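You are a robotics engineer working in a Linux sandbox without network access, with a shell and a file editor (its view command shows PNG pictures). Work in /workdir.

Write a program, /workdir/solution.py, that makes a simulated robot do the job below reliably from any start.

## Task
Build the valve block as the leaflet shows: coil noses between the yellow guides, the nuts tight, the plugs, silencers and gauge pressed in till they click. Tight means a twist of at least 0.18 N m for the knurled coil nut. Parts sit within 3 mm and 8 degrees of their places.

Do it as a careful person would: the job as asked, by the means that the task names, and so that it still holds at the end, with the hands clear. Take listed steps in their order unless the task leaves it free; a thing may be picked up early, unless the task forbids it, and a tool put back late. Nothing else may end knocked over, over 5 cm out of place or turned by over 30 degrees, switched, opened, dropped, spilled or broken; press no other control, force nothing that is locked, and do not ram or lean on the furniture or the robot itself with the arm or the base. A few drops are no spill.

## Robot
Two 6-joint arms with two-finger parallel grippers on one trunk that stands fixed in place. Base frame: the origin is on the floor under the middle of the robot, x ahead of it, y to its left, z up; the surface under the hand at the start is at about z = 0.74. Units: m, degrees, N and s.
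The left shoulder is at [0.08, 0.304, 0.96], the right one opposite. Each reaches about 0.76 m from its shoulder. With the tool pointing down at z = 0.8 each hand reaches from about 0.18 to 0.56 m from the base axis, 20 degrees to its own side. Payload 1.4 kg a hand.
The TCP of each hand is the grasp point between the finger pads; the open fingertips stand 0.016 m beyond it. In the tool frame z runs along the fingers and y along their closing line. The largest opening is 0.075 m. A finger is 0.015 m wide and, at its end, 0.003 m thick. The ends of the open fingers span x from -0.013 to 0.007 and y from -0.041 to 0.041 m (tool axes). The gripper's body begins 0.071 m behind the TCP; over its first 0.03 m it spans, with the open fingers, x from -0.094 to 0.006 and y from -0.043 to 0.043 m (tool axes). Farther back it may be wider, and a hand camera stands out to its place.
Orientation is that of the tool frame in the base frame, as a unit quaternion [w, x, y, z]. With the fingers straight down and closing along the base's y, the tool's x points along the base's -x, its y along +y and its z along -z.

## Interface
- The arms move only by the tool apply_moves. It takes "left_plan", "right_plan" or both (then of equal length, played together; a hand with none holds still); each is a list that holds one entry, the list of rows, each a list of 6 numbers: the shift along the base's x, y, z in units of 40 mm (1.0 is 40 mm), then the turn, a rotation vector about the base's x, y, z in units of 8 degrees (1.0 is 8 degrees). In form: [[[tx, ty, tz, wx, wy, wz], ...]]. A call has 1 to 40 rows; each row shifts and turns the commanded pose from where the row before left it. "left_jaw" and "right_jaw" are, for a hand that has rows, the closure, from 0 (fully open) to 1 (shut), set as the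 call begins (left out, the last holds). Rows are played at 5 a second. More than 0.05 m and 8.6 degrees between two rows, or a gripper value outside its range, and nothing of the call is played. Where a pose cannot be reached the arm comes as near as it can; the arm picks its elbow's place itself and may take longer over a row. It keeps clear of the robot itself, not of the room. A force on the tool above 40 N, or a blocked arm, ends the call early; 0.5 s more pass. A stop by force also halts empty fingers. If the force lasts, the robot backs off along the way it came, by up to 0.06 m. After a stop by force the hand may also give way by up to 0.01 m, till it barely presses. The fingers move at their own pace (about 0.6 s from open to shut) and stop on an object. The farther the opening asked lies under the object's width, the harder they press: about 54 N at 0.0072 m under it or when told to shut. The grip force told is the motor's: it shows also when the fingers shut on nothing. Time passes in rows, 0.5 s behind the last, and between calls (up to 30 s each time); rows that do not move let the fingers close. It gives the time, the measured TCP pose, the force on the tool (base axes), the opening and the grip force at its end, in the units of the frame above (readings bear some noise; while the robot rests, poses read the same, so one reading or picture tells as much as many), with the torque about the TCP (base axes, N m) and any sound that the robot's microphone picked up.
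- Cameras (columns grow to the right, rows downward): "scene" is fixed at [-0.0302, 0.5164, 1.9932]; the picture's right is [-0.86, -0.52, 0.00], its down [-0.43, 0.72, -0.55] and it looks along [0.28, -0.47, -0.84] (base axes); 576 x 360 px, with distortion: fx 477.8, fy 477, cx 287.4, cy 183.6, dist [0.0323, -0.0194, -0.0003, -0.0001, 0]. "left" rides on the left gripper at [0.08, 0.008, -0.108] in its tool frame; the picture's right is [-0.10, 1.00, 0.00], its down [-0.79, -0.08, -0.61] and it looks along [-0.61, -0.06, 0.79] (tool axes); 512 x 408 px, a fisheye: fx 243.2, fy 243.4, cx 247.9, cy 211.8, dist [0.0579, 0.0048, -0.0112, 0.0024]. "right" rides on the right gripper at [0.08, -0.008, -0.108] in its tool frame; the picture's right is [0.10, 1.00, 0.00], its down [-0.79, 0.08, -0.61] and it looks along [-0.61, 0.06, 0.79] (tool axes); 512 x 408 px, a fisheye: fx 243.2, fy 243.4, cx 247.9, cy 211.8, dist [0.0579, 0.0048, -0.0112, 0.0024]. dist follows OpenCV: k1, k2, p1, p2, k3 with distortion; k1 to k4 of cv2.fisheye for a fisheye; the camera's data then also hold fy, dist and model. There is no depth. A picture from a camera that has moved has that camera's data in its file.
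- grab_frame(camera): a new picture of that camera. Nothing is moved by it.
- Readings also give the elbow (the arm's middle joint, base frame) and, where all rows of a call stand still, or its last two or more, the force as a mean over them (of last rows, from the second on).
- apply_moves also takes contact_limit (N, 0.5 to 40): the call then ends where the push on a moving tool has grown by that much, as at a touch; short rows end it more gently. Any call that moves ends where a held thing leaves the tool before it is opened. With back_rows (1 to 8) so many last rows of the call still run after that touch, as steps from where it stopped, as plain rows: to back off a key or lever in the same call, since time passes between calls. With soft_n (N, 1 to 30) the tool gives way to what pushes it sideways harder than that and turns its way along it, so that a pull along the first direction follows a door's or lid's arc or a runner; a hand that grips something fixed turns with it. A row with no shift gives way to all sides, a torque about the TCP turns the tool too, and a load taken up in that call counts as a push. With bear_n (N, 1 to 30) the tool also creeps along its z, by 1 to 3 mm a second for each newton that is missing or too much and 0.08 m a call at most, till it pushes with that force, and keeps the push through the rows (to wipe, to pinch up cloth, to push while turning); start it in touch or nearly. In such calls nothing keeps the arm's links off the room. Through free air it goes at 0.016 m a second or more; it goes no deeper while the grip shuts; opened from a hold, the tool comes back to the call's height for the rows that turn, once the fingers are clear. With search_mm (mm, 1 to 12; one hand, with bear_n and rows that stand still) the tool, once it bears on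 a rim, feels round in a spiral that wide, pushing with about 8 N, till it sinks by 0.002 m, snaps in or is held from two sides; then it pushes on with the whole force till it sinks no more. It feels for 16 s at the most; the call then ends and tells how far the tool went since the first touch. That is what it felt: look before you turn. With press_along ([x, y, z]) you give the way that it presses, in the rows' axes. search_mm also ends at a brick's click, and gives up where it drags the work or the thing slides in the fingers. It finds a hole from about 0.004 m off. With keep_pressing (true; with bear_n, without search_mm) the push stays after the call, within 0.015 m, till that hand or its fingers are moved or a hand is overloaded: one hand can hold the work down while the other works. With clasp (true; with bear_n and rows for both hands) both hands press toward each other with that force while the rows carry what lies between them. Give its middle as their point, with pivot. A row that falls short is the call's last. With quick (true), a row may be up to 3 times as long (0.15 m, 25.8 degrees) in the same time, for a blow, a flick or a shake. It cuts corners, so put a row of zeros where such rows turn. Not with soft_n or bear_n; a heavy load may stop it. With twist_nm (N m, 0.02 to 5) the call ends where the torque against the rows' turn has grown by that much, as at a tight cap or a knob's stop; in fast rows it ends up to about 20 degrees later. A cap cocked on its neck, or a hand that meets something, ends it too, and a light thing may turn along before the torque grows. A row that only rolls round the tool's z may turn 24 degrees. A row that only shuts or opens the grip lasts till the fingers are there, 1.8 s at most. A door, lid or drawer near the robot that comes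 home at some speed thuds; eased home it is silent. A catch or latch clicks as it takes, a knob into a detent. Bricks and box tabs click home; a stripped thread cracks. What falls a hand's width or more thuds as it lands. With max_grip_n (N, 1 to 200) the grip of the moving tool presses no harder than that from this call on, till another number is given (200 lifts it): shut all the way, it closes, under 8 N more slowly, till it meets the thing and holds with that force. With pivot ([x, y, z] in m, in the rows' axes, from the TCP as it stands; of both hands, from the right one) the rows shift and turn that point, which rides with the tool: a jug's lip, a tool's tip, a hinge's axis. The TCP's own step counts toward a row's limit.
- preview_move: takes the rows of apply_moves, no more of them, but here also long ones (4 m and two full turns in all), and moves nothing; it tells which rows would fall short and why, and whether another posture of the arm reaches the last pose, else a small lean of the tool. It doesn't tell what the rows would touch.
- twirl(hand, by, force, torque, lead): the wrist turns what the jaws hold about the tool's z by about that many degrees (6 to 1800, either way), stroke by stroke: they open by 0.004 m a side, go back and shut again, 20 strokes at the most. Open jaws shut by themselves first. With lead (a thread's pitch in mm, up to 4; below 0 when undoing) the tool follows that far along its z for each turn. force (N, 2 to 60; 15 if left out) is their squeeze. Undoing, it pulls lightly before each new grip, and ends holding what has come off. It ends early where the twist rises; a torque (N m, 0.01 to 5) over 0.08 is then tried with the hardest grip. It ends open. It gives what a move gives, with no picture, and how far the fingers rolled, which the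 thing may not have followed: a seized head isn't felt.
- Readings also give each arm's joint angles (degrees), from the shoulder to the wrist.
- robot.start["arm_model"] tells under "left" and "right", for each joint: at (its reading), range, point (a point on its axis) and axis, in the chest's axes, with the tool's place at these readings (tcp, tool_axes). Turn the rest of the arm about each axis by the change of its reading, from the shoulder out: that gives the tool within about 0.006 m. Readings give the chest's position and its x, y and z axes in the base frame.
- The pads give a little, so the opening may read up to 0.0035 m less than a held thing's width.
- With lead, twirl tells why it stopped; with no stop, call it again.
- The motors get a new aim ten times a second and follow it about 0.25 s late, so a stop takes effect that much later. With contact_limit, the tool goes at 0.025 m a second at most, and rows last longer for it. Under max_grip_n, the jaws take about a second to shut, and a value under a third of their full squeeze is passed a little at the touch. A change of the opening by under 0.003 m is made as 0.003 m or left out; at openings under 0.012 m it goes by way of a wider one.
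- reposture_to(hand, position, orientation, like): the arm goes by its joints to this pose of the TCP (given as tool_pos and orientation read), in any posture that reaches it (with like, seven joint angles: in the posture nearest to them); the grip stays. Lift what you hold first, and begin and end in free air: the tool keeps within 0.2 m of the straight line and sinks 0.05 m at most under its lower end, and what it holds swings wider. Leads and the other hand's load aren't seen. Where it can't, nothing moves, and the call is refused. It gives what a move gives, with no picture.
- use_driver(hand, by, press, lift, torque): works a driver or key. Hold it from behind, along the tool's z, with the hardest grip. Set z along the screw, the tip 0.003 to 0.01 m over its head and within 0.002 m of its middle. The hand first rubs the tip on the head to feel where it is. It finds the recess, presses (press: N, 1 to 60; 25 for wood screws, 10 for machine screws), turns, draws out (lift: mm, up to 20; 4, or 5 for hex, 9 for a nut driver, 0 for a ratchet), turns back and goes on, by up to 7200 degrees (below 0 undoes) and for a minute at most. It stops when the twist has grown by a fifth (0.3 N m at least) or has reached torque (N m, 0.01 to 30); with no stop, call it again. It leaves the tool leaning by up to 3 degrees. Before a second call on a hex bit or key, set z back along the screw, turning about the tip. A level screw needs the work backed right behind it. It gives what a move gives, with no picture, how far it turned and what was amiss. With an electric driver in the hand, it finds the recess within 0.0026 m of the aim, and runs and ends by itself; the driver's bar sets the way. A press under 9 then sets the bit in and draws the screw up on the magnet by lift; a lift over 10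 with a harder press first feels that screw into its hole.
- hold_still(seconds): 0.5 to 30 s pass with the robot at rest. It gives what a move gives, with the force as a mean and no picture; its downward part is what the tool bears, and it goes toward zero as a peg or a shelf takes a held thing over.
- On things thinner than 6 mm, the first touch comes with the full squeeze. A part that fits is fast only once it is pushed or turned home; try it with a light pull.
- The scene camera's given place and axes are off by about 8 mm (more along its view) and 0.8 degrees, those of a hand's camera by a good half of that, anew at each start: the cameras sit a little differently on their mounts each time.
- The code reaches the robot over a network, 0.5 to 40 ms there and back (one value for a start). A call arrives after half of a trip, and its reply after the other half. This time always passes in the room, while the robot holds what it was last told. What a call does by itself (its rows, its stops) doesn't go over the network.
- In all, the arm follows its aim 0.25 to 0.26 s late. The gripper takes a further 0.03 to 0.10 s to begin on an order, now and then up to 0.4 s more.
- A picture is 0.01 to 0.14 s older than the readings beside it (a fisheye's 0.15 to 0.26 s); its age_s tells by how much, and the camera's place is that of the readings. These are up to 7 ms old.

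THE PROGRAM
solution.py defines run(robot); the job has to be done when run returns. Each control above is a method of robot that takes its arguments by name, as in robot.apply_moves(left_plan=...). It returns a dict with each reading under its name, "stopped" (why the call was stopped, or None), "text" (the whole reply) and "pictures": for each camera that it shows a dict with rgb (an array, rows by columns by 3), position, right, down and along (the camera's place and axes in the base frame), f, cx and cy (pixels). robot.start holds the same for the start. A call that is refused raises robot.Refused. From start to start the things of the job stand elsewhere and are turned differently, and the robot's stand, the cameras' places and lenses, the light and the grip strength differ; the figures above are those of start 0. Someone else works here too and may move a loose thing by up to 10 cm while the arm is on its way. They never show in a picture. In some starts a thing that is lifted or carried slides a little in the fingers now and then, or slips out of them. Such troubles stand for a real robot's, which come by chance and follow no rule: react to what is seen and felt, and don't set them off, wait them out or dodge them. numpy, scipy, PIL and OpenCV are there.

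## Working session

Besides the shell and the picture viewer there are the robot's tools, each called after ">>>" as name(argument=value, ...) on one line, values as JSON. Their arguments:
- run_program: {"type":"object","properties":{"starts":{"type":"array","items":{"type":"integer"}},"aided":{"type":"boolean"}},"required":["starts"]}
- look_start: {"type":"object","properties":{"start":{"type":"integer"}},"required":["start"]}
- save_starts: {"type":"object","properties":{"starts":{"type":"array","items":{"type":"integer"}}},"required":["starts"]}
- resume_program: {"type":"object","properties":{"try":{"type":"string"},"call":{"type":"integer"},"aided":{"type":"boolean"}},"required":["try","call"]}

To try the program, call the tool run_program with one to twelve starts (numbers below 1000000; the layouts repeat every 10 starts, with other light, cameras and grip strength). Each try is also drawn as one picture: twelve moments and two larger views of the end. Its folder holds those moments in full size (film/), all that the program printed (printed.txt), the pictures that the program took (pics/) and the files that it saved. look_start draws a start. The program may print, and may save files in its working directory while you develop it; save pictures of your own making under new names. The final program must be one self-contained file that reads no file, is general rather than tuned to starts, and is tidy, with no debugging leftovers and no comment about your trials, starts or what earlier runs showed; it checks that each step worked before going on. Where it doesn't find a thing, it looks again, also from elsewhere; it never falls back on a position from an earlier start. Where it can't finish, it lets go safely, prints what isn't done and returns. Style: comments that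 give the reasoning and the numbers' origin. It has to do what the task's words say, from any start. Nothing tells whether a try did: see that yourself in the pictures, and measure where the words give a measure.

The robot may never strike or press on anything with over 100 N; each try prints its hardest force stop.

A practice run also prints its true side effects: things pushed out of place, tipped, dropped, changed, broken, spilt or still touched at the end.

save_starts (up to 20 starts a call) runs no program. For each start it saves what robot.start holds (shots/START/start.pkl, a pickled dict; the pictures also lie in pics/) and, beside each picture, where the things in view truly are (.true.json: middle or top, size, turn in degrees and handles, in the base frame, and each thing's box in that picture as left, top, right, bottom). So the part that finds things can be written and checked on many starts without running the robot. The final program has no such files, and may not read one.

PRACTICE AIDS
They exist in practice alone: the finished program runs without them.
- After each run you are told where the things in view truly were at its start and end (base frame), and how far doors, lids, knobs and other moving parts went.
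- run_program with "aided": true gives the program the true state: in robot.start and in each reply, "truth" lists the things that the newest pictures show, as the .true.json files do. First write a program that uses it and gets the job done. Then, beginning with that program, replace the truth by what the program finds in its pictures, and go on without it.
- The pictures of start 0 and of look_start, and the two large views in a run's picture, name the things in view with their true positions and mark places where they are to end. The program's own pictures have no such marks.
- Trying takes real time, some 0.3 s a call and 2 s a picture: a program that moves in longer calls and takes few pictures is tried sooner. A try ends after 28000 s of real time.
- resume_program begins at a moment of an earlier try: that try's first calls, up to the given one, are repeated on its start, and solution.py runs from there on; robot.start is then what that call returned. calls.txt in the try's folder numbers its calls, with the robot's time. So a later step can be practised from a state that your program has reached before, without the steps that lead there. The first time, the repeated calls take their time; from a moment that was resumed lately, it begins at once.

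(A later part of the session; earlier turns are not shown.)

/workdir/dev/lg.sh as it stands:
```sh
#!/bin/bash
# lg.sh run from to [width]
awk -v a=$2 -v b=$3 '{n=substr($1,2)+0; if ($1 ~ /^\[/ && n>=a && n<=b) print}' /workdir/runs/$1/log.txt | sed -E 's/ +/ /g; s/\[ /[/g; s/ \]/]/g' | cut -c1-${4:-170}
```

```bash
cd /workdir && cat src/60_world.py src/70_plan.py src/30_things.py
```

```text
# ---------------------------------------------------------------------------
# What is where.  The manifold is bolted down and ties the two arms' pictures
# together; all else is loose and is fitted anew in every picture.
# ---------------------------------------------------------------------------

STOCK = {"solenoid holder": {"coil": 3, "nut": 3}, "fittings holder": {"plug": 3, "silencer": 2, "gauge": 1}}
# The y of each kind's row of places on its holder.
ROWS = {"coil": 36.0, "nut": -35.5, "plug": -35.8, "silencer": 30.5, "gauge": 30.5}
# After what turn about its own axis a part looks the same; 0 for a round one.
PERIOD = {"coil": 2 * np.pi, "nut": 0, "plug": np.pi, "silencer": 0, "gauge": 0}
# The ways a part can come to rest, as turns (degrees) from upright about its own x and y.
# The nut and the gauge can also lean on their rim and their shank.
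RESTS = {kind: [pose(matrix=rotation(np.r_[turn, 0] * DEG)) for turn in [(0, 0), *turns, (0, 180)]] for kind, turns in {
    "coil": [(0, 90), (0, -90), (-90, 0), (90, 0)], "nut": [(0, 38), (0, 90)], "plug": [(0, 90), (90, 0)],
    "silencer": [(0, 90)], "gauge": [(0, 60), (0, 90)]}.items()}
# Heights of the level faces that a part can rest on: valves, block, its ends, plates and bench.
FLOORS = BENCH_TOP + np.array([62.7, 41, 32.5, 10, 0])
# Rightly placed, a model finds over 0.6 of its edge points; wrongly, under 0.3, or half
# where one corner of a holder fits.
MATCHED, HOLDER_MATCHED = 0.45, 0.55
LEVEL = spread((4, 4, 0), (0, 0, 2))
MAP_CELL = 10.0
MAP = np.stack(np.meshgrid(np.arange(200, 800, MAP_CELL), np.arange(-900, 901, MAP_CELL), [BENCH_TOP], indexing="ij"), -1)[:, :, 0]


def attitudes(kind, rests, step):
    """The part in each of these rests and at every turn that looks different, its middle at the origin."""
    shape, found = SHAPES[kind], []
    for rest in rests:
        period = PERIOD[kind] if abs(rest[2, 2]) > 0.99 else 2 * np.pi
        found += [upright(0, 0, 0, a) @ rest @ pose(-UP * shape.height / 2) for a in np.arange(0, period or 1e-3, step * DEG)]
    return found


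def at_level(shape, place, level):
    """The pose, raised or lowered till the shape's lowest point is at this height."""
    return shifted(place, UP * (level + shape.depth(place[2, :3]) - place[2, 3]))


def within_work_area(point):
    return MAP[0, 0, 0] < point[0] < MAP[-1, 0, 0]


class World:
    def __init__(self):
        self.manifold, self.leaflet = None, None
        self.holders, self.parts = [], []
        self.bare = np.zeros(MAP.shape[:2], bool)      # where bare bench has been seen

    def scene(self, *without):
        return [b for b in (self.manifold, self.leaflet, *self.holders, *self.parts)
                if b and b not in without and b.state != "lost"]

    def loose(self, kind=None):
        return [part for part in self.parts if part.state == "loose" and kind in (None, part.name)]

    def holder_under(self, point):
        """No part is so slim that it could stand on the bench within 4 mm of a holder."""
        for holder in self.holders:
            if (np.abs(carry(inverse(holder.pose), point)[:2]) < holder.shape.half[0, :2] + 4).all():
                return holder
        return None

    def riders(self, holder):
        return [part for part in self.loose() if self.holder_under(part.middle) is holder]

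    def floor_at(self, point):
        shape, spot = self.manifold.shape, carry(inverse(self.manifold.pose), point)
        under = (np.abs(spot - shape.middle) < shape.half)[:, :2].all(1) & (shape.half[:, :2].min(1) > 12)
        return BENCH_TOP + max([10 * bool(self.holder_under(point)), *shape.high[under, 2]])

    def find_manifold(self, view, around, yaws, reach):
        """Its pose as this view has it, with the camera's height and lean put right; or None."""
        shape, camera = SHAPES["manifold"], view.pose
        for _, place in distinct(search(view, [], shape, [around @ upright(0, 0, 0, a) for a in yaws], reach, 6), 30, 0.4, 6):
            finer = search(view, [], shape, [place @ upright(0, 0, 0, a * DEG) for a in (-8, -4, 0, 4, 8)], 24, 3)
            body = Body("manifold", shape, finer[0][1])
            share, count, information = fit(view, [body], {body: FIXED}, spread([15] * 3, [4] * 3), (6, 5, 4, 3, 2, 1.5))
            if share[body] > 0.55 and count[body] > 300:
                return body.pose, information
            view.pose = camera
        return None

    def anchor(self, arm, view, q):
        """Calibrate an arm from a view of the manifold, which is first searched for."""
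        if self.manifold:
            found = self.find_manifold(view, self.manifold.pose, np.array([-10, 0, 10]) * DEG, 100)
        else:
            found = self.find_manifold(view, upright(500, 0, BENCH_TOP), np.arange(0, 360, 10) * DEG, 380)
        if found:
            self.manifold = self.manifold or Body("manifold", SHAPES["manifold"], found[0])
            change = self.manifold.pose @ inverse(found[0])
            view.pose, turn = change @ view.pose, block_diag(change[:3, :3], change[:3, :3])
            arm.calibration.learn(q, view.pose, turn @ found[1] @ turn.T)
        return bool(found)

    def find_leaflet(self, views):
        """The leaflet is white just inside its border and darker just outside."""
        def border(grow):
            half, top = 211 + grow, 302 + grow
            return carry(LEAFLET_ON_STAND, np.vstack([between((0, -half, -grow), np.array((0, half, -grow)), 24)] + [
                between((0, s * half, 0), np.array((0, s * half, top)), 12) for s in (-1, 1)]))

        best = np.array([720.0, self.manifold.position[1], 0.0])
        for span, grow in (((160, 240, 16 * DEG), 14), ((25, 35, 4 * DEG), 4)):
            trials = best + span * np.stack(np.meshgrid(*(np.linspace(-1, 1, n) for n in (21, 21, 7))), -1).reshape(-1, 3)
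            places, score = np.array([upright(x, y, BENCH_TOP, yaw) for x, y, yaw in trials]), 0
            for view in views:
                inner, outer = (view.project(border(g) @ np.swapaxes(places[:, :3, :3], 1, 2) + places[:, None, :3, 3])
                                for g in (-grow, grow))
                step = np.log((view.sample(inner, view.rgb)[..., 0] + 15) / (view.sample(outer, view.rgb)[..., 0] + 15))
                white = view.sample(inner, view.rgb)[..., 0] > 135
                score = score + (np.clip(step, -0.3, 0.5) * (white & view.sees(inner) & view.sees(outer))).sum(1)
            best = trials[score.argmax()]
        if score.max() > 10:
            self.leaflet = Body("leaflet", SHAPES["leaflet"], upright(*best[:2], BENCH_TOP, best[2]) @ LEAFLET_ON_STAND)

    def map_bench(self, view):
        pixels = view.project(MAP)
        tone = tones(view.sample(pixels, view.rgb))
        self.bare |= view.sees(pixels) & (likeness(tone, 1) > 3 * commonness(tone))

    def bench_sides(self):
        """The y of the bench's right and left ends, as far as they were seen; a wall may stand there."""
        y = MAP[0, self.bare.sum(0) >= 12, 1]
        return (y.min(), y.max()) if len(y) else (-450.0, 450.0)

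    def best_fit(self, view, body, matches, covariance, enough):
        """Put the body at the match whose edges fit best; False, and it stays, if none fits well enough."""
        scene, best = self.scene(body) + [body], (0, body.pose)
        for weight, place in matches:
            body.pose = place
            share, count, _ = fit(view, scene, {body: covariance(body)}, None, (4, 3, 2, 1.5))
            if share[body] > enough and count[body] >= 20:
                best = max(best, (weight * share[body], body.pose), key=lambda entry: entry[0])
        body.pose = best[1]
        return best[0] > 0

    def find_holder(self, view, holder, around, yaws, reach):
        """Its grey changes much with the light, so its colour only proposes places and the edges decide."""
        matches = search(view, self.scene(holder, *self.parts), holder.shape,
                         [around @ upright(0, 0, 0, a) for a in yaws], reach, 4)
        # The grey rail along the bench's back looks much like a holder.
        matches = [(score, place) for score, place in matches if score > 1500 and within_work_area(place[:3, 3])
                   and all(norm(place[:3, 3] - other.position) > 120 for other in self.holders if other is not holder)]
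        start = holder.pose
        if not self.best_fit(view, holder, [(score ** 0.2, place) for score, place in distinct(matches, 20, 0.3, 5)],
                             lambda body: spread((15, 15, 3), (1, 1, 5)), HOLDER_MATCHED):
            return False
        found, holder.pose = holder.pose, start
        self.move_holder(holder, upright(*found[:2, 3], BENCH_TOP, yaw_of(found)))
        return True

    def find_holders(self, view):
        while len(self.holders) < len(STOCK):
            holder = Body("holder", SHAPES["holder"], np.eye(4))
            if not self.find_holder(view, holder, upright(500, view.pose[1, 3], BENCH_TOP), np.arange(0, 180, 7.5) * DEG, 380):
                break
            self.holders.append(holder)

    def put_to_rest(self, part):
        """Take out the lean and the height that one picture's errors gave a part."""
        if lean_of(part.pose) < 12 * DEG:
            part.pose = pose(part.middle, rotation(UP * yaw_of(part.pose))) @ pose(-UP * part.shape.height / 2)
            part.pose = at_level(part.shape, part.pose, self.floor_at(part.middle))

    def resting(self, part):
        """How a part may differ from its resting pose: it may lean on a peg or a rim."""
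        if lean_of(part.pose) < 12 * DEG:
            return spread((4, 4, 0.4), (3, 3, 8) if part.name == "nut" else (0.7, 0.7, 8), part.pose[:3, :3].T)
        return spread((4, 4, 1.5), (5, 5, 8), part.pose[:3, :3].T)

    def find_part(self, view, part, around, reach, fallen=False):
        """Search for a part within `reach` of a place; what is known to be there cannot be it."""
        scene, matches = self.scene(part), []
        turns = attitudes(part.name, RESTS[part.name], 20) if fallen else attitudes(part.name, RESTS[part.name][:1], 15)
        # The view of a tall thing changes with its place, so the area is searched in tiles.
        tiles = np.arange(-int(reach / 80 + 0.49), int(reach / 80 + 0.49) + 1) * 80
        for x, y in itertools.product(around[0] + tiles, around[1] + tiles):
            middle = np.array([x, y, self.floor_at((x, y, BENCH_TOP))])
            cell = max(1.2, norm(middle - view.pose[:3, 3]) / 240)
            places = [at_level(part.shape, shifted(turn, middle), middle[2]) for turn in turns]
            matches += search(view, scene, part.shape, places, min(reach, 44), cell, 2)
        matches = [(score, self.grounded(view, part, place)) for score, place in sorted(matches, key=lambda m: -m[0])[:80]
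                   if score > 0.5 * part.shape.radius * part.shape.height]
        others = [other.middle for other in self.scene(part) if other.name in PERIOD]
        matches = [(score, place) for score, place in matches if (fallen or place[2, 3] < BENCH_TOP + 12)
                   and all(norm(carry(place, UP * part.shape.height / 2) - other) > 13 for other in others)]
        return self.best_fit(view, part, distinct(matches, 6, 0.6, 10 if fallen else 4), self.resting, MATCHED)

    def grounded(self, view, part, place):
        """The pose, slid along the line of sight onto the first face that can bear it."""
        middle = carry(place, UP * part.shape.height / 2)
        sight = (middle - view.pose[:3, 3]) / (middle[2] - view.pose[2, 3])
        for level in FLOORS:
            slide = sight * (at_level(part.shape, place, level) - place)[2, 3]
            if self.floor_at(middle + slide) > level - 1:
                break
        return shifted(place, slide)

    def take_stock(self, view, holder):
        """Find the parts that are missing on and round a holder."""
        for kinds in STOCK.values() if holder.name == "holder" else [STOCK[holder.name]]:
            for kind, count in kinds.items():
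                while sum(part.name == kind for part in self.parts) < count:
                    part = Body(kind, SHAPES[kind], holder.pose)
                    if not self.find_part(view, part, holder.position, 110):
                        break
                    self.parts.append(part)

    def name_holder(self, holder):
        """Tell from the parts on a holder which one it is and which way round it stands."""
        on_it = self.riders(holder)
        if len(on_it) >= 3:
            holder.name = max(STOCK, key=lambda name: sum(part.name in STOCK[name] for part in on_it))
            holder.shape = SHAPES[holder.name]
            if sum(carry(inverse(holder.pose), part.position)[1] * ROWS[part.name] for part in on_it) < 0:
                holder.pose = holder.pose @ upright(0, 0, 0, np.pi)

    def in_view(self, view, body):
        """Near enough, and seen steeply enough, for the picture to tell its place to a millimetre."""
        offset = body.middle - view.pose[:3, 3]
        return (norm(offset) < 340 and norm(offset[:2]) < -2 * offset[2]
                and view.sees(view.project(carry(body.pose, body.shape.corners))).any())

    def move_holder(self, holder, place):
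        """Move a holder, and with it the parts on it."""
        for part in self.riders(holder):
            part.pose = place @ inverse(holder.pose) @ part.pose
        holder.pose = place

    def track(self, arm, view, covariance):
        """Fit the camera to the manifold, and the holders to the picture; what does not match is left out."""
        camera, known = view.pose, {holder: holder.pose for holder in self.holders if self.in_view(view, holder)}
        for holder in known:
            self.move_holder(holder, shifted(holder.pose, best_shift(view, self.scene(), [holder, *self.riders(holder)], 16)))
        free = {holder: LEVEL for holder in known} | {self.manifold: FIXED}
        for attempt in range(3):
            start = {body: body.pose for body in free}
            share, count, information = fit(view, self.scene(), free, covariance, (7, 5, 3, 2, 1.5))
            lost = [body for body in free if share[body] < MATCHED and count[body] > 0]
            fitted = {body: body.pose for body in free}
            for body in free:
                body.pose = start[body]
            if not lost:
                for holder in set(free) - {self.manifold}:
                    self.move_holder(holder, fitted[holder])
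                arm.calibration.learn(arm.q, view.pose, information)
                return
            view.pose = camera
            for body in lost:
                if body is self.manifold:
                    found = not attempt and count[body] > 300 and self.anchor(arm, view, arm.q)
                    camera = view.pose
                else:
                    self.move_holder(body, known[body])
                    found = not attempt and count[body] > 60 and self.find_holder(view, body, body.pose, np.arange(-40, 41, 8) * DEG, 130)
< truncated lines 258-292 >
...0), (3, 0), (-3, 0), (6, 0), (-6, 0))
        best = (0, start)
        for forth, down in trials:
            part.pose = shifted(start, forth * ahead - down * UP)
            share, _, _ = fit(view, self.scene(), {part: looseness}, None, (4, 3, 2, 1.5))
            best = max(best, (share[part] - 0.01 * np.hypot(forth, down), part.pose), key=lambda entry: entry[0])
            if best[0] > 0.6:
                break
        corners = [view.project(carry(place, part.shape.corners)) for place in (start, best[1])]
        if best[0] > MATCHED - 0.05 and (level is not None or norm(corners[0] - corners[1]).max() > 1.5):
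            arm.grip = inverse(tool) @ best[1]
        part.pose = tool @ arm.grip
        return bool(best[0] > MATCHED - 0.05)

    def look(self, arm, level=None):
        """Take a picture and bring the world up to date; gives the view and the parts seen in it."""
        view, covariance = arm.view(arm.picture(), arm.q, arm.opening)
        self.track(arm, view, covariance)
        if not arm.held:
            return view, self.check_parts(view)
        arm.held.pose = arm.tool @ arm.grip
        return view, [arm.held] * self.check_grip(arm, view, level)
# ---------------------------------------------------------------------------
# Choosing grips and ways.  With the fingers straight down an arm reaches only
# about 500 mm, so far places need a tilted hand, and where no one grip suits
# both ends a part is set down on the bench in between and taken anew.
# ---------------------------------------------------------------------------

# The grip point's height on the part and its distance beyond the TCP; then, for each side
# from which the part can be taken: the azimuth, the width there and the y of its middle.
HOLDS = {
    "coil": (19, 6, [(0, 42.5, -6.45), (90, 24, 0), (180, 42.5, -6.45), (270, 24, 0)]),
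    "nut": (11, 9, [(0, 25.6, 0)]),
    "plug": (22.5, 7, [(0, 15.4, 0), (90, 21, 0)]),
    "silencer": (34, 3, [(0, 15.6, 0)]),
    "gauge": (33, 6, [(0, 39.4, 0)]),
}
TILTS = np.arange(-30, 62, 5) * DEG
# At this tilt an upright push passes through the soft wrist joints and does not bend them.
BEST_TILT = 13 * DEG
GAP = 11.0          # by how much the fingers open wider than a part
ROBOT_FRONT = 185.0     # the trunk's plate ends here


class Grip:
    """A way to hold a part: `tool` is the hand's pose in the part's frame."""

    def __init__(self, kind, azimuth, width, middle, tilt):
        height, depth, _ = HOLDS[kind]
        axes = hand_down(azimuth * DEG, tilt)
        self.tool, self.width, self.tilt = pose(np.array([0, middle, height]) - depth * axes[:, 2], axes), width, tilt


GRIPS = {kind: [Grip(kind, *side, tilt) for side in HOLDS[kind][2] for tilt in TILTS] for kind in HOLDS}


def alike(kind, place):
    """The poses that cannot be told from this one."""
    return np.array([place @ upright(0, 0, 0, a) for a in np.arange(0, 2 * np.pi - 1e-6, PERIOD[kind] or 10 * DEG)])


@functools.lru_cache(None)
def hand_balls(opening, mirror):
    """Balls (x, y, z, radius) that stand for the hand in the tool frame."""
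    waist, heel, tip, back = np.array([-28, 2, -12]), np.array([-74, 3, -62]), TIP * (1, 0, 1), np.array([-5.5, 2.5, 15])
    blade = np.vstack([between(TIP, KNEE, 5), between(KNEE, HIP, 4)[1:], between(tip, KNEE * (1, 0, 1), 3),
                       between(back, waist, 5), between(waist, heel, 5)[1:], [(1, 3, 15.5), (-2, 5, 0), (-8, 6, -12),
                                                                              (-14, 11, -32), (-30, 12, -50)]])
    balls = [np.c_[on_finger(blade, opening, finger), np.zeros(len(blade))] for finger in (1, -1)]
    side = max(31, opening / 2 + 13)
    balls += [[(x, y, -75, 13) for x in (-82, -56, -30, -3) for y in (-side, 0, side)],
              [(86, -8 * mirror, -116, 24), (40, 0, -118, 12), (-44, 0, -125, 42), (-44, 0, -166, 48)]]
    return np.vstack(balls)


def room(world, arm, tools, opening, without=(), load=None):
    """The least gap between the hand at each pose and what is known; `load` adds the balls of a held part."""
    balls = hand_balls(round(opening), arm.mirror)
    if load is not None:
        balls = np.vstack([balls, load])
    points = balls[:, :3] @ np.swapaxes(tools[:, :3, :3], 1, 2) + tools[:, None, :3, 3]
    right, left = world.bench_sides()
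    gaps = np.minimum.reduce([points[..., 2] - BENCH_TOP, points[..., 1] - right - 25, left + 60 - points[..., 1],
                              np.maximum(points[..., 0] - ROBOT_FRONT, points[..., 2] - 900)])
    for body in world.scene(*without):
        local = carry(inverse(body.pose), points)
        outside = np.maximum(body.shape.corners[0] - local, local - body.shape.corners[-1]).max(-1)
        near = outside < balls[:, 3] + 25
        # The leaflet's place is known less well than the others'.
        gaps[near] = np.minimum(gaps[near], body.shape.clearance(local[near]) - 8 * (body is world.leaflet))
    return (gaps - balls[:, 3]).min(1)


def slack(arm, tools):
    """How far the joints stay from their limits at these poses."""
    q = arm.calibration.joints(tools)
    return np.minimum(q - JOINT_LOW, JOINT_HIGH - q).min(-1)


def awkwardness(world, arm, tools, width, without, height):
    """A cost for coming straight down to each pose from this height; infinite where the hand cannot."""
    column = tools[:, None] + np.multiply.outer(np.linspace(0, height, 3), pose(UP) - np.eye(4))
    margin, cost = slack(arm, column).min(1), np.full(len(tools), np.inf)
    able = margin > 2 * DEG
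    if able.any():
        gap = room(world, arm, column[able].reshape(-1, 4, 4), width + GAP, without).reshape(able.sum(), -1).min(1)
        gap = np.minimum(gap, room(world, arm, tools[able], width, without))
        cost[able] = np.where(gap > 1, 6 / np.clip(gap, 1, 12) + 6 * DEG / np.minimum(margin[able], 20 * DEG), np.inf)
    return cost


def grip_costs(world, arm, part, places, grips, height=28):
    """The awkwardness of each grip (columns) with the part at each of these places (rows)."""
    return np.stack([awkwardness(world, arm, places @ grip.tool, grip.width, [part], height)
                     for grip in grips], 1)


def free_spots(world, arms, count=5):
    """Places on the bare bench, well away from all things and its edges, that both arms reach best."""
    roomy = cv2.erode(world.bare.astype(np.uint8), np.ones((9, 9)), borderValue=0) > 0
    spots = MAP[roomy & (MAP[..., 0] >= ROBOT_FRONT + 95)]
    gap = np.min([body.shape.clearance(carry(inverse(body.pose), spots)) for body in world.scene()], axis=0)
    cost = np.max([norm(spots[:, :2] - arm.shoulder[:2]) for arm in arms], axis=0) - 2 * np.minimum(gap, 90)
    best = sorted(((-c, pose(spot)) for c, spot in zip(cost[gap > 45], spots[gap > 45])), key=lambda entry: -entry[0])
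    return [place for _, place in distinct(best, 110, 1, count)]


def plan_leg(world, arms, part, seat, seat_costs):
    """The next carry of a part toward its seat: (cost, arm, grip, the part's pose, where it goes).

    `seat_costs` gives, for each arm, the awkwardness of each grip at the seat.
    """
    grips, starts = GRIPS[part.name], alike(part.name, part.pose)
    taking = {arm: grip_costs(world, arm, part, starts, grips) for arm in arms}
    pressing = np.array([((grip.tilt - BEST_TILT) / (22 * DEG)) ** 2 for grip in grips])
    putting = {arm: seat_costs[arm] + pressing for arm in arms}
    options = [(arm, putting[arm], seat) for arm in arms]
    if min((taking[arm].min(0) + putting[arm]).min() for arm in arms) > 6:
        for spot in free_spots(world, arms):
            places = alike("nut", spot)
            there = {arm: grip_costs(world, arm, part, places, grips) for arm in arms}
            onward = np.min([(there[arm] + putting[arm]).min(1) for arm in arms], axis=0)
            onward = np.tile(onward.reshape(len(starts), -1).min(0), len(starts))
            # A second carry takes time and is one more chance for a slip; a silencer stands on a thin stem.
            extra = 5 if part.name == "silencer" else 2.5
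            options += [(arm, there[arm][k] + onward[k] + extra, place) for arm in arms for k, place in enumerate(places)]
    arm, rest, goal = min(options, key=lambda option: (taking[option[0]].min(0) + option[1]).min())
    start, grip = np.unravel_index((taking[arm] + rest).argmin(), taking[arm].shape)
    return (taking[arm] + rest).min(), arm, grips[grip], starts[start], goal


def load_balls(arm):
    if not arm.held:
        return None
    shape = arm.held.shape
    middles = np.vstack([shape.middle - shape.half * UP, shape.middle + shape.half * UP])
    ring = np.array([(1, 1, 0), (1, -1, 0), (-1, 1, 0), (-1, -1, 0)]) * 0.85
    points = (middles[:, None] + ring * np.tile(shape.half, (2, 1))[:, None]).reshape(-1, 3)
    return np.c_[carry(arm.grip, points), np.zeros(len(points))]


def joint_line(a, b):
    """From a to b in steps that move the tool by about 25 mm."""
    return between(a, b, int(np.abs((b - a) / (3, 3, 4, 5, 6, 8)).max() / DEG) + 2)[1:]


def way(world, arm, goal, opening):
    """Joint angles that lead to the goal: up, across and down, no higher than needed."""
    def raised(tool, rise):
        return within_limits(arm.calibration.joints(shifted(tool, UP * rise)))

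    def gaps(path):
        return room(world, arm, arm.calibration.tool(path), opening, [arm.held], load_balls(arm))

    start, best = arm.tool, (-np.inf, None)
    for up, down in sorted(itertools.product((0, 25, 50, 90, 140, 200), repeat=2), key=sum):
        first = [raised(start, rise) for rise in np.linspace(0, up, int(up / 20) + 2)[1:]] if up else [arm.q]
        last = [raised(goal, rise) for rise in np.linspace(down, 0, int(down / 20) + 2)] if down else [raised(goal, 0)]
        middle = joint_line(first[-1], last[0])
        # Moving fast, the arm trails and sags by up to 15 mm; on a short way it keeps closer.
        spare = gaps(middle).min() - min(18, 0.3 * norm(goal[:3, 3] - start[:3, 3]))
        if spare > best[0]:
            best = (spare, np.vstack([first, middle, last[1:] + last[-1:] * 2]))
        if spare > 0:
            break
    if best[0] < -12:
        raise Trouble("no free way")
    return best[1]


def viewpoint(world, arm, point, distance, side=0.0):
    """A hand pose that shows the point above the fingers, as steeply as the arm can, from about that side."""
    toward = np.arctan2(*(point - arm.shoulder)[1::-1])
    choices = np.array(list(itertools.product(np.arange(-75, 76, 15), np.arange(-5, 60, 5), (1, 1.2, 1.5, 2, 2.6))))
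    axes = np.array([hand_down(toward + turn * DEG, tilt * DEG) for turn, tilt, _ in choices])
    # This direction of the tool frame lies midway between the fingertips and the picture's top.
    sight = np.array([-0.3, 0, 0.954]) * distance * choices[:, 2:] + arm.calibration.mount[:3, 3]
    tools = np.array([pose(point - r @ s, r) for r, s in zip(axes, sight)])
    cost = np.abs(choices[:, 0] - side) / 20 + np.abs(choices[:, 1] - 5) / 15 + 5 * (choices[:, 2] - 1)
    able = slack(arm, tools) > 3 * DEG
    able[able] = room(world, arm, tools[able], FULL_OPENING, [arm.held], load_balls(arm)) > 22
    if not able.any():
        raise Trouble("no place to look from")
    return tools[able][cost[able].argmin()]
# ---------------------------------------------------------------------------
# The things of the job, measured from close-up pictures.  Each has its origin
# in the middle of its foot; a coil has it on the axis of its bore.
# ---------------------------------------------------------------------------

VALVES = (-58.0, 0.0, 58.0)      # x of the three valves along the manifold
STEM_Y, SOCKET_Y = 26.2, -38.0
EXHAUSTS = ((118.3, 3.1), (118.3, 43.1))
GAUGE_PORT = (-118.1, 22.1)
NESTS = (-60.0, 0.0, 60.0)       # x of the places along a holder
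HOLDER_PLATE = slab(0, 0, 88, 64, (1.5, 10), "grey")
LEAFLET_ON_STAND = pose((0, 0, 6), rotation((0, 30 * DEG, 0)))
BENCH_TOP = 740.0


def well(x, y, outer, inner, z, material):
    """The four walls of a rectangular socket."""
    mid, half = np.add(outer, inner) / 2, np.subtract(outer, inner) / 2
    return ([slab(x + s * mid[0], y, half[0], outer[1], z, material) for s in (-1, 1)]
            + [slab(x, y + s * mid[1], outer[0], half[1], z, material) for s in (-1, 1)])


def manifold_solids():
    solids = [slab(0, 0, 150, 66, (0, 10), "plate"),
              box((-86.9, 86.9), (-57.1, -10.6), (10, 41), "grey"),
              box((-94.4, 94.4), (-10.6, 56.5), (10, 40.7), "alu"),
              box((-137.5, 137.5), (-10.6, 56.5), (10, 32.5), "alu"),
              rod(*GAUGE_PORT, 9.5, (32.5, 44.3), "brass"), rod(*GAUGE_PORT, 9.5, (44.3, 47), "black"),
              rod(*GAUGE_PORT, 6, mark(47), "hole")]
    solids += [rod(x, -43.1, 4, mark(13.1), "alu") for x in (-125.1, 125.1)]
    for port in EXHAUSTS:
        solids += [rod(*port, 8.5, (32.5, 45.7), "brass"), rod(*port, 8.6, (45.7, 46.2), "blue"),
                   rod(*port, 3.85, mark(46.2), "hole")]
    for x in VALVES:
        solids += [box((x - 15.7, x + 15.7), (-8.3, 53.5), (40.7, 62.7), "alu"),
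                   rod(x, STEM_Y, 4.7, (62.7, 87.4), "steel"), rod(x, STEM_Y, 4.2, (87.4, 101.4), "steel")]
        solids += [slab(x + s * 10.2, 4.6, 2.25, 4.8, (62.7, 71.3), "yellow") for s in (-1, 1)]
        solids += [rod(x + s * 10, 49, 1.3, mark(63), "hole") for s in (-1, 1)]
        solids += well(x, SOCKET_Y, (10.3, 7.3), (7.3, 4.3), (41, 49.3), "black")
    return solids


def fittings_holder_solids():
    solids = [HOLDER_PLATE]
    for x in NESTS:
        solids += well(x, -35.8, (11, 8), (8.2, 5.1), (10, 17.8), "grey")
        solids.append(rod(x, 30.5, 9.2 if x > 0 else 8.3, (10, 24.5), "grey"))
    return solids


SHAPES = {
    "manifold": Shape(manifold_solids()),
    "fittings holder": Shape(fittings_holder_solids()),
    "solenoid holder": Shape([HOLDER_PLATE] + [rod(x, y, 3.6, (10, 18), "grey") for x in NESTS for y in (-35.5, 36)]),
    "holder": Shape([HOLDER_PLATE]),
    "leaflet": Shape([slab(1, 0, 1, 211, (0, 302), "white")]),
    "coil": Shape([box((-12, 12), (-15.2, 14.8), (0, 29.5), "black"), box((-6.9, 6.9), (-27.7, -15.2), (1, 21.8), "grey"),
                   rod(0, 0, 4.95, mark(29.5), "hole")]
                  + [box(mark(s * 12), (-10.5, 10.5), (6.9, 24), "label") for s in (-1, 1)]),
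    "nut": Shape([rod(0, 0, 12.8, (5.2, 16.3), "yellow"), rod(0, 0, 6.1, (0, 5.2), "yellow"),
                  rod(0, 0, 4.3, mark(16.3), "hole")]),
    "plug": Shape([slab(0, 0, 10.5, 7.7, (8, 26.8), "orange"), slab(0, 0, 7.2, 4.2, (0, 8), "black"),
                   rod(0, 0, 3, mark(28.4), "lamp")]),
    "silencer": Shape([rod(0, 0, 7.8, (19.4, 45), "white"), rod(0, 0, 7.9, (14.4, 19.4), "blue"),
                       rod(0, 0, 3.7, (0, 14.4), "blue")]),
    "gauge": Shape([rod(0, 0, 19.7, (24, 42.5), "black"), rod(0, 0, 18, mark(42.5), "white"),
                    rod(0, 0, 6, (0, 24), "brass")]),
}
```

```bash
cd /workdir && for r in 10 12 13 15 17 18; do echo "== $r"; grep -E "fit_part|TROUBLE|DONE|WALL" runs/011_start$r/log.txt | sed -E 's/ +/ /g' | cut -c1-110; done
```

```text
== 10
[18 61] fit_part coil [ 450. -169. 803.]
[40 98] fit_part coil [ 508. -159. 803.]
[61 132] fit_part coil [ 393. -179. 803.]
[95 190] fit_part nut [ 393. -179. 832.]
[146 413] TROUBLE stopped in row 29 (right hand): the held thing left the tool; the commanded pose is now the 
[148 416] fit_part nut [ 393. -179. 832.]
[159 472] TROUBLE stopped in row 26 (right hand): the held thing left the tool; the commanded pose is now the 
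[161 474] fit_part nut [ 393. -179. 832.]
[172 528] TROUBLE stopped in row 31 (right hand): the held thing left the tool; the commanded pose is now the 
[174 531] fit_part nut [ 393. -179. 832.]
[185 587] TROUBLE stopped in row 29 (right hand): the held thing left the tool; the commanded pose is now the 
[187 590] fit_part nut [ 393. -179. 832.]
[224 812] TROUBLE the nut does not get tight
[226 815] fit_part nut [ 508. -159. 832.]
[271 981] TROUBLE stopped in row 4 (right hand): the held thing left the tool; the commanded pose is now the m
[273 984] fit_part nut [ 508. -159. 832.]
[283 1025] TROUBLE stopped in row 21 (right hand): the held thing left the tool; the commanded pose is now the
[285 1028] fit_part nut [ 508. -159. 832.]
[295 1071] TROUBLE stopped in row 17 (right hand): the held thing left the tool; the commanded pose is now the
[297 1074] fit_part nut [ 508. -159. 832.]
[302 1090] TROUBLE stopped in row 17 (right hand): the held thing left the tool; the commanded pose is now the
[304 1092] fit_part nut [ 508. -159. 832.]
[309 1110] TROUBLE stopped in row 21 (right hand): the held thing left the tool; the commanded pose is now the
[311 1113] fit_part nut [ 450. -169. 832.]
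[374 1364] TROUBLE stopped in row 31 (right hand): the held thing left the tool; the commanded pose is now the
[376 1367] fit_part nut [ 450. -169. 832.]
[382 1388] TROUBLE stopped in row 15 (right hand): the held thing left the tool; the commanded pose is now the
[384 1390] fit_part nut [ 450. -169. 832.]
[389 1404] TROUBLE stopped in row 22 (right hand): the held thing left the tool; the commanded pose is now the
[391 1407] fit_part nut [ 450. -169. 832.]
[397 1426] TROUBLE stopped in row 21 (right hand): the held thing left the tool; the commanded pose is now the
[399 1429] fit_part nut [ 450. -169. 832.]
[404 1446] TROUBLE stopped in row 16 (right hand): the held thing left the tool; the commanded pose is now the
[406 1448] fit_part plug [ 404. -242. 781.]
[433 1506] fit_part plug [ 519. -222. 781.]
[453 1537] fit_part plug [ 462. -232. 781.]
[474 1574] fit_part silencer [ 564. -132. 772.]
[496 1608] fit_part silencer [ 571. -171. 772.]
[517 1638] fit_part gauge [ 335. -194. 770.]
[539 1682] DONE 9
[539 1682] WALL 2414 {'reposture_to': array([18. , 20.2]), 'apply_moves': array([ 401. , 2067.7]), 'grab_frame
== 12
[18 54] fit_part coil [ 485. -166. 803.]
[42 126] TROUBLE the coil does not go down
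[48 141] fit_part coil [ 485. -166. 803.]
[69 186] fit_part coil [ 370. -154. 803.]
[98 245] fit_part coil [ 428. -160. 803.]
[119 282] fit_part nut [ 370. -154. 832.]
[122 300] TROUBLE the nut was moved
[124 304] fit_part nut [ 370. -154. 832.]
[177 526] TROUBLE stopped in row 6 (right hand): the held thing left the tool; the commanded pose is now the m
[179 529] fit_part nut [ 370. -154. 832.]
[217 748] TROUBLE stopped in row 33 (right hand): the held thing left the tool; the commanded pose is now the 
[219 751] fit_part nut [ 370. -154. 832.]
[225 776] TROUBLE stopped in row 33 (right hand): the held thing left the tool; the commanded pose is now the 
[227 780] fit_part nut [ 370. -154. 832.]
[233 803] TROUBLE stopped in row 22 (right hand): the held thing left the tool; the commanded pose is now the 
[235 806] fit_part nut [ 428. -160. 832.]
[295 1041] TROUBLE stopped in row 22 (right hand): the held thing left the tool; the commanded pose is now the
[297 1043] fit_part nut [ 428. -160. 832.]
[302 1060] TROUBLE stopped in row 27 (right hand): the held thing left the tool; the commanded pose is now the
[304 1063] fit_part nut [ 428. -160. 832.]
[310 1084] TROUBLE stopped in row 20 (right hand): the held thing left the tool; the commanded pose is now the
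[312 1086] fit_part nut [ 428. -160. 832.]
[317 1104] TROUBLE stopped in row 20 (right hand): the held thing left the tool; the commanded pose is now the
[319 1106] fit_part nut [ 428. -160. 832.]
[324 1120] TROUBLE stopped in row 15 (right hand): the held thing left the tool; the commanded pose is now the
[326 1124] fit_part nut [ 485. -166. 832.]
[376 1265] TROUBLE stopped in row 12 (right hand): the held thing left the tool; the commanded pose is now the
[378 1268] fit_part nut [ 485. -166. 832.]
[383 1280] TROUBLE stopped in row 11 (right hand): the held thing left the tool; the commanded pose is now the
[385 1282] fit_part nut [ 485. -166. 832.]
[423 1517] TROUBLE the nut does not get tight
[425 1520] fit_part nut [ 485. -166. 832.]
[430 1530] TROUBLE stopped in row 13 (right hand): the held thing left the tool; the commanded pose is now the
[432 1533] fit_part nut [ 485. -166. 832.]
[437 1544] TROUBLE stopped in row 5 (right hand): the held thing left the tool; the commanded pose is now the 
[439 1547] fit_part plug [ 363. -218. 781.]
[462 1584] fit_part plug [ 479. -230. 781.]
[489 1624] fit_part plug [ 421. -224. 781.]
[513 1677] fit_part silencer [ 547. -156. 772.]
[535 1717] fit_part silencer [ 543. -195. 772.]
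[556 1754] fit_part gauge [ 310. -152. 770.]
[577 1797] DONE 9
[577 1797] WALL 2575 {'reposture_to': array([18. , 19.3]), 'apply_moves': array([ 427., 2170.]), 'grab_frame':
== 13
[18 54] fit_part coil [520. 52. 803.]
[59 165] fit_part coil [510. 109. 803.]
[98 257] fit_part coil [500. 167. 803.]
[135 341] fit_part nut [520. 52. 832.]
[215 618] TROUBLE the nut does not get tight
[217 621] fit_part nut [520. 52. 832.]
[278 860] TROUBLE the nut does not get tight
[280 862] fit_part nut [520. 52. 832.]
[309 945] TROUBLE stopped in row 2 (left hand): the held thing left the tool; the commanded pose is now the me
[311 948] fit_part nut [520. 52. 832.]
[372 1192] TROUBLE the nut does not get tight
[374 1196] fit_part nut [520. 52. 832.]
[435 1438] TROUBLE the nut does not get tight
[437 1440] fit_part nut [500. 167. 832.]
[479 1549] TROUBLE the nut does not go in
[485 1564] fit_part nut [500. 167. 832.]
[535 1754] TROUBLE stopped in row 5 (left hand): the held thing left the tool; the commanded pose is now the m
[537 1756] fit_part nut [500. 167. 832.]
[550 1807] TROUBLE stopped in row 4 (left hand): the held thing left the tool; the commanded pose is now the m
[552 1810] fit_part nut [500. 167. 832.]
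[562 1849] TROUBLE stopped in row 6 (left hand): the held thing left the tool; the commanded pose is now the m
[564 1852] fit_part nut [500. 167. 832.]
[572 1874] TROUBLE stopped in row 5 (left hand): the held thing left the tool; the commanded pose is now the m
[574 1877] fit_part nut [510. 109. 832.]
[631 2127] TROUBLE the nut does not get tight
[633 2130] fit_part nut [510. 109. 832.]
[641 2152] TROUBLE stopped in row 4 (left hand): the held thing left the tool; the commanded pose is now the m
[643 2155] fit_part nut [510. 109. 832.]
[648 2162] TROUBLE stopped in row 4 (left hand): the held thing left the tool; the commanded pose is now the m
[650 2166] fit_part nut [510. 109. 832.]
[691 2390] TROUBLE the nut does not get tight
[693 2393] fit_part nut [510. 109. 832.]
[708 2459] TROUBLE stopped in row 4 (left hand): the held thing left the tool; the commanded pose is now the m
[710 2462] fit_part plug [583. 63. 781.]
[743 2536] fit_part plug [573. 121. 781.]
[765 2588] fit_part plug [563. 178. 781.]
[800 2665] fit_part silencer [512. 230. 772.]
[820 2699] fit_part silencer [473. 223. 772.]
[862 2811] TROUBLE the silencer does not go in
[868 2827] fit_part silencer [473. 223. 772.]
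[887 2858] fit_part gauge [535. -6. 770.]
[927 2941] DONE 9
[927 2941] WALL 4669 {'reposture_to': array([18. , 29.4]), 'apply_moves': array([ 700. , 4074.8]), 'grab_frame
== 15
[18 53] fit_part coil [613. 40. 803.]
[49 111] fit_part coil [566. 6. 803.]
[73 147] fit_part coil [519. -28. 803.]
[104 194] fit_part nut [613. 40. 832.]
[181 347] fit_part nut [566. 6. 832.]
[253 487] fit_part nut [519. -28. 832.]
[353 774] fit_part plug [576. 92. 781.]
[373 817] fit_part plug [529. 58. 781.]
[403 884] fit_part plug [482. 24. 781.]
[428 925] fit_part silencer [457. -45. 772.]
[450 962] fit_part silencer [481. -77. 772.]
[470 994] fit_part gauge [660. 79. 770.]
[506 1069] TROUBLE stopped in row 12 (left hand): the arm was blocked; the commanded pose is now the measured 
[512 1086] fit_part gauge [660. 79. 770.]
[541 1138] DONE 12
[541 1138] WALL 1741 {'reposture_to': array([7. , 9.7]), 'apply_moves': array([ 421. , 1422.3]), 'grab_frame':
== 17
[24 76] fit_part coil [656. 109. 803.]
[55 139] fit_part coil [599. 95. 803.]
[74 168] fit_part coil [543. 81. 803.]
[95 201] fit_part nut [656. 109. 832.]
[174 418] fit_part nut [599. 95. 832.]
[176 430] TROUBLE the nut was moved
[178 434] fit_part nut [599. 95. 832.]
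[277 748] TROUBLE the nut does not get tight
[279 751] fit_part nut [599. 95. 832.]
[297 804] TROUBLE stopped in row 1 (left hand): the held thing left the tool; the commanded pose is now the me
[299 807] fit_part nut [599. 95. 832.]
[356 934] fit_part nut [543. 81. 832.]
[358 944] TROUBLE the nut was moved
[360 948] fit_part nut [543. 81. 832.]
[437 1234] TROUBLE the nut does not get tight
[439 1237] fit_part nut [543. 81. 832.]
[495 1484] TROUBLE the nut does not get tight
[497 1488] fit_part nut [543. 81. 832.]
[553 1733] TROUBLE the nut does not get tight
[555 1737] fit_part nut [543. 81. 832.]
[611 1979] TROUBLE the nut does not get tight
[613 1982] fit_part plug [640. 171. 781.]
[615 1997] TROUBLE the plug was moved
[617 2002] fit_part plug [640. 171. 781.]
[619 2016] TROUBLE the plug was moved
[621 2022] fit_part plug [640. 171. 781.]
[623 2037] TROUBLE the plug was moved
[625 2042] fit_part plug [640. 171. 781.]
[627 2056] TROUBLE the plug was moved
[629 2061] fit_part plug [640. 171. 781.]
[631 2076] TROUBLE the plug was moved
[633 2081] fit_part plug [584. 157. 781.]
[660 2139] fit_part plug [528. 143. 781.]
[662 2144] TROUBLE the plug was moved
[664 2148] fit_part plug [528. 143. 781.]
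[688 2201] fit_part silencer [479. 88. 772.]
[710 2245] fit_part silencer [489. 50. 772.]
[712 2249] TROUBLE the silencer was moved
[714 2253] fit_part silencer [489. 50. 772.]
[716 2256] TROUBLE the silencer was moved
[718 2260] fit_part silencer [489. 50. 772.]
[739 2290] fit_part gauge [713. 127. 770.]
[750 2332] TROUBLE the gauge was moved
[752 2338] fit_part gauge [713. 127. 770.]
[754 2342] TROUBLE the gauge was moved
[756 2347] fit_part gauge [713. 127. 770.]
[758 2351] TROUBLE the gauge was moved
[760 2356] fit_part gauge [713. 127. 770.]
[762 2361] TROUBLE the gauge was moved
[764 2368] fit_part gauge [713. 127. 770.]
[766 2372] TROUBLE the gauge was moved
[769 2386] DONE 9
[769 2386] WALL 3578 {'reposture_to': array([6. , 6.8]), 'apply_moves': array([ 593. , 2984.8]), 'grab_frame':
== 18
[18 62] fit_part coil [ 478. -282. 803.]
[61 190] fit_part coil [ 420. -278. 803.]
[81 225] fit_part coil [ 362. -274. 803.]
[103 261] fit_part nut [ 478. -282. 832.]
[153 468] TROUBLE stopped in row 25 (right hand): the held thing left the tool; the commanded pose is now the 
[155 471] fit_part nut [ 478. -282. 832.]
[161 492] TROUBLE stopped in row 21 (right hand): the held thing left the tool; the commanded pose is now the 
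[163 495] fit_part nut [ 478. -282. 832.]
[168 512] TROUBLE stopped in row 21 (right hand): the held thing left the tool; the commanded pose is now the 
[170 515] fit_part nut [ 478. -282. 832.]
[175 532] TROUBLE stopped in row 19 (right hand): the held thing left the tool; the commanded pose is now the 
[177 535] fit_part nut [ 478. -282. 832.]
[182 554] TROUBLE stopped in row 25 (right hand): the held thing left the tool; the commanded pose is now the 
[184 557] fit_part nut [ 362. -274. 832.]
[230 746] TROUBLE stopped in row 32 (right hand): the held thing left the tool; the commanded pose is now the 
[232 749] fit_part nut [ 362. -274. 832.]
[238 774] TROUBLE stopped in row 33 (right hand): the held thing left the tool; the commanded pose is now the 
[240 777] fit_part nut [ 362. -274. 832.]
[249 818] TROUBLE stopped in row 28 (right hand): the held thing left the tool; the commanded pose is now the 
[251 820] fit_part nut [ 362. -274. 832.]
[272 940] TROUBLE stopped in row 28 (right hand): the held thing left the tool; the commanded pose is now the 
[274 942] fit_part nut [ 362. -274. 832.]
[283 982] TROUBLE stopped in row 35 (right hand): the held thing left the tool; the commanded pose is now the 
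[285 985] fit_part nut [ 420. -278. 832.]
[334 1172] TROUBLE stopped in row 22 (right hand): the held thing left the tool; the commanded pose is now the
[336 1175] fit_part nut [ 420. -278. 832.]
[342 1194] TROUBLE stopped in row 18 (right hand): the held thing left the tool; the commanded pose is now the
[344 1196] fit_part nut [ 420. -278. 832.]
[349 1214] TROUBLE stopped in row 24 (right hand): the held thing left the tool; the commanded pose is now the
[351 1217] fit_part nut [ 420. -278. 832.]
[357 1237] TROUBLE stopped in row 24 (right hand): the held thing left the tool; the commanded pose is now the
[359 1240] fit_part nut [ 420. -278. 832.]
[365 1260] TROUBLE stopped in row 22 (right hand): the held thing left the tool; the commanded pose is now the
[367 1262] fit_part plug [ 425. -214. 781.]
[384 1289] fit_part plug [ 483. -218. 781.]
[412 1350] fit_part plug [ 367. -210. 781.]
[432 1382] fit_part silencer [ 304. -247. 772.]
[455 1423] fit_part silencer [ 301. -287. 772.]
[476 1456] fit_part gauge [ 538. -282. 770.]
[504 1505] DONE 9
[504 1505] WALL 2243 {'reposture_to': array([21. , 29.3]), 'apply_moves': array([ 370. , 1897.9]), 'grab_frame
```

```bash
cd /workdir && dev/lg.sh 011_start10 110 160 200
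```

```text
[110 221] play r 2 foot [1.1 0.4 11.7] lean [-0.1 0.1] yaw 0.0 F [0.5 0.2 -0.6] M [0. -1. 0.] w 24.7
[111 222] play r 2 foot [-0.8 -0.4 11.] lean [0.3 -0.2] yaw -0.0 F [-1.7 -0.1 -1.8] M [-5. -8. -5.] w 24.7
[111 222] press [394. -181. 858.] 4
[112 225] play r 12 foot [-0.9 -0.4 5.9] lean [0.3 0.2] yaw 0.0 F [-1.7 0.2 -0.4] M [10. -19. -2.] w 24.7
[112 225] start_nut right
[113 226] play r 4 foot [0.3 -0.8 6.3] lean [0. -0.] yaw 0.0 F [1.6 0.2 0.9] M [-11. -19. 5.] w 24.7
[113 226] let_go right placed
[114 228] play r 1 foot [0.3 -1.2 6.1] lean [0. 0.1] yaw -0.0 F [-0.6 -0.5 0.7] M [2. 0. 2.] w 36.6
[115 230] play r 7 tool [394.2 -181.9 889.] F [-0.5 0.6 -0.8] M [0. -3. 4.] w 36.6
[115 230] tighten nut [393. -179. 832.]
[115 230] strokes nut
[117 243] play r 31 tool [391.5 -178.2 880.7] F [1.5 1.3 0.5] M [0. 1. -6.] w 36.6
[118 243] look ma0.76/992 seen 2 sh-1.00 tool [389.8 -175.8 880.1] ERR [0.4 0.9 -0.5] tilt 0 TRUE [-0.4 -0.9 6.8] yaw 70 
[119 246] play r 6 tool [391.5 -175.9 859.5] F [-0.8 0. 0.4] M [0. 2. -4.] w 36.6
[120 254] play r 34 tool [391.9 -180.2 856.7] F [0.9 0.1 -0.1] M [-7. -5. 1.] w 24.8
[120 254] TWIST 0.01
[121 261] play r 34 tool [390.4 -177.7 855.7] F [2. 1.7 0.1] M [-1. 2. -2.] w 36.7
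[122 261] look ma0.80/896 seen 2 sh-1.00 tool [390.1 -176.7 855.6] ERR [0.4 0.9 -0.5] tilt 0 TRUE [-0.4 -0.9 6.8] yaw 176 
[122 261] MEASURE nut True 0.58 [-0.1 0. 6.4 -0. -0. -0.] ERR [0.3 0.9 -0.4] tilt 0 TRUE [-0.4 -0.9 6.8] yaw 176
[123 270] play r 34 tool [391.3 -180. 855.3] F [1.2 0.1 0.6] M [-11. 3. 2.] w 25.2
[123 270] TWIST 0.02
[124 277] play r 34 tool [390.3 -178.1 856.5] F [0.8 1.7 -0.2] M [-8. 1. -1.] w 36.0
[125 285] play r 34 tool [391.5 -178.5 855.8] F [3.8 -0.3 1.3] M [-9. 11. 2.] w 24.8
[125 285] TWIST 0.02
[126 293] play r 34 tool [390.5 -177.1 856.1] F [1.6 0.9 1.6] M [-4. 9. 7.] w 36.9
[127 293] look ma0.78/914 seen 2 sh-1.00 tool [391.4 -178.1 856.3] ERR [0.3 0.9 1.6] tilt 0 TRUE [-0.4 -0.9 4.8] yaw 24 
[127 293] MEASURE nut True 0.57 [-0. 0.1 5.2 -0.1 -0. -0.] ERR [0.3 1. 0.4] tilt 0 TRUE [-0.4 -0.9 4.8] yaw 24
[128 302] play r 34 tool [392.3 -179.5 855.4] F [2. -0.3 0.5] M [-4. 3. 0.] w 25.2
[128 302] TWIST 0.0
[129 309] play r 34 tool [391.6 -177.1 855.5] F [1.5 1.3 0.9] M [-7. 1. -3.] w 36.2
[130 317] play r 34 tool [391.8 -180.4 854.1] F [-0.3 -1. 1.1] M [0. -2. 11.] w 24.7
[130 317] TWIST 0.11
[131 325] play r 34 tool [390.9 -177.3 855.2] F [3. 3.4 -0.1] M [-5. 1. -4.] w 36.7
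[132 325] look ma0.80/900 seen 2 sh-1.00 tool [390.3 -176.3 855.1] ERR [0.3 1. 2.4] tilt 0 TRUE [-0.4 -0.9 2.8] yaw -126 
[132 325] MEASURE nut True 0.60 [-0.1 0.1 3.8 -0.1 -0.1 -0.] ERR [0.3 1. 1.] tilt 0 TRUE [-0.4 -0.9 2.8] yaw -126
[133 334] play r 34 tool [391.5 -180.4 853.7] F [0.2 0.5 0.3] M [0. -15. 3.] w 25.2
[133 334] TWIST 0.03
[134 341] play r 34 tool [391.4 -177.5 854.2] F [0.9 0.8 -0.1] M [0. -1. 0.] w 36.2
[135 349] play r 34 tool [392.1 -180.2 853.4] F [5.9 1.5 -0.4] M [-8. 12. 10.] w 24.8
[135 349] TWIST 0.1
[136 357] play r 34 tool [390.6 -177.7 852.9] F [1.4 3.1 -0.3] M [-7. 0. 0.] w 36.9
[137 357] look fi0.77/137 ma0.79/896 seen 2 sh-1.00 tool [390.4 -177.8 853.] ERR [0.3 1. 3.] tilt 0 TRUE [-0.4 -0.9 0.8] yaw 85 
[137 357] MEASURE nut True 0.58 [-0.1 0.1 2.2 -0.1 -0.1 -0.] ERR [0.2 1. 1.4] tilt 0 TRUE [-0.4 -0.9 0.8] yaw 85
[138 366] play r 34 tool [391.3 -179.7 851.5] F [1.1 -0.7 -0.1] M [3. -10. 3.] w 25.3
[138 366] TWIST 0.03
[139 373] play r 34 tool [390.5 -177.8 851.4] F [0.9 1.2 -0.5] M [-4. -1. -3.] w 36.4
[140 381] play r 34 tool [391.3 -180.8 851.2] F [1.6 0.2 0.2] M [-3. 3. 8.] w 25.2
[140 381] TWIST 0.08
[141 389] play r 34 tool [391. -178.2 852.3] F [-0.4 0.3 -0.1] M [-1. 2. -1.] w 36.2
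[142 389] look fi0.80/142 ma0.79/884 seen 2 sh-1.00 tool [391.2 -178.3 852.1] ERR [0.2 1. 2.4] tilt 0 TRUE [-0.4 -0.9 -0.2] yaw 75 
[142 389] MEASURE nut True 0.54 [-0.1 0.1 1.1 -0.1 -0.2 -0.] ERR [0.2 1. 1.3] tilt 0 TRUE [-0.4 -0.9 -0.2] yaw 75
[143 397] play r 34 tool [387.8 -193.3 848.3] F [1.8 -2.7 1.6] M [-7. 11. 1.] w 17.9
[143 397] TWIST 0.05
[144 405] play r 34 tool [391.2 -178.1 851.3] F [0.2 1.2 -1.1] M [-4. 1. 0.] w 36.7
[145 413] TEXT apply_moves stopped in row 29 (right hand): the held thing left the tool; the commanded pose is now the measured one
[146 413] TROUBLE stopped in row 29 (right hand): the held thing left the tool; the commanded pose is now the measured one
[146 413] recover
[147 415] play r 1 tool [399.7 -199.6 847.8] F [0.2 0.4 0.1] M [0. 4. -2.] w 11.1
[148 416] play r 6 tool [399.7 -199.7 874.] F [0.1 0.4 -0.5] M [-1. -3. 0.] w 11.1
[148 416] fit_part nut [393. -179. 832.]
[148 416] tighten nut [393. -179. 832.]
[148 416] strokes nut
[150 430] play r 30 tool [391.2 -178.7 880.] F [0.3 0. 0.9] M [0. -2. 0.] w 37.1
[151 430] look ma0.72/1027 seen 2 sh-1.00 tool [391.3 -179.6 880.6] ERR [0.2 1. 1.3] tilt 0 TRUE [-0.4 -0.9 -0.2] yaw 72 
[152 432] play r 7 tool [391.9 -178.7 856.] F [-0.6 0.2 0.6] M [-4. 3. 5.] w 37.1
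[153 440] play r 34 tool [391.5 -181.6 853.6] F [0.4 0.5 1.8] M [-3. 4. 12.] w 25.3
[153 440] TWIST 0.12
[154 447] play r 34 tool [390.5 -178.9 852.2] F [1. 2.3 0.4] M [-2. 4. -3.] w 36.4
[155 447] look fi0.80/143 ma0.79/885 seen 2 sh-1.00 tool [390.2 -177.9 851.6] ERR [0.2 1. 1.3] tilt 0 TRUE [-0.4 -0.9 -0.2] yaw 71 
[155 447] MEASURE nut True 0.57 [-0.1 0.1 0.6 -0.1 -0.2 -0.] ERR [0.2 1. 0.8] tilt 0 TRUE [-0.4 -0.9 -0.2] yaw 71
[156 456] play r 34 tool [391.4 -180.3 851.9] F [-0.3 -0.5 -0.6] M [1. -18. 5.] w 25.3
[156 456] TWIST 0.05
[157 464] play r 34 tool [389.8 -179.4 850.7] F [0.2 0.4 -0.6] M [-2. -6. 0.] w 36.4
[158 471] TEXT apply_moves stopped in row 26 (right hand): the held thing left the tool; the commanded pose is now the measured one
[159 472] TROUBLE stopped in row 26 (right hand): the held thing left the tool; the commanded pose is now the measured one
[159 472] recover
[160 472] play r 1 tool [407. -192.9 848.7] F [-0.3 0.8 0.1] M [0. 0. 1.] w 11.1
```

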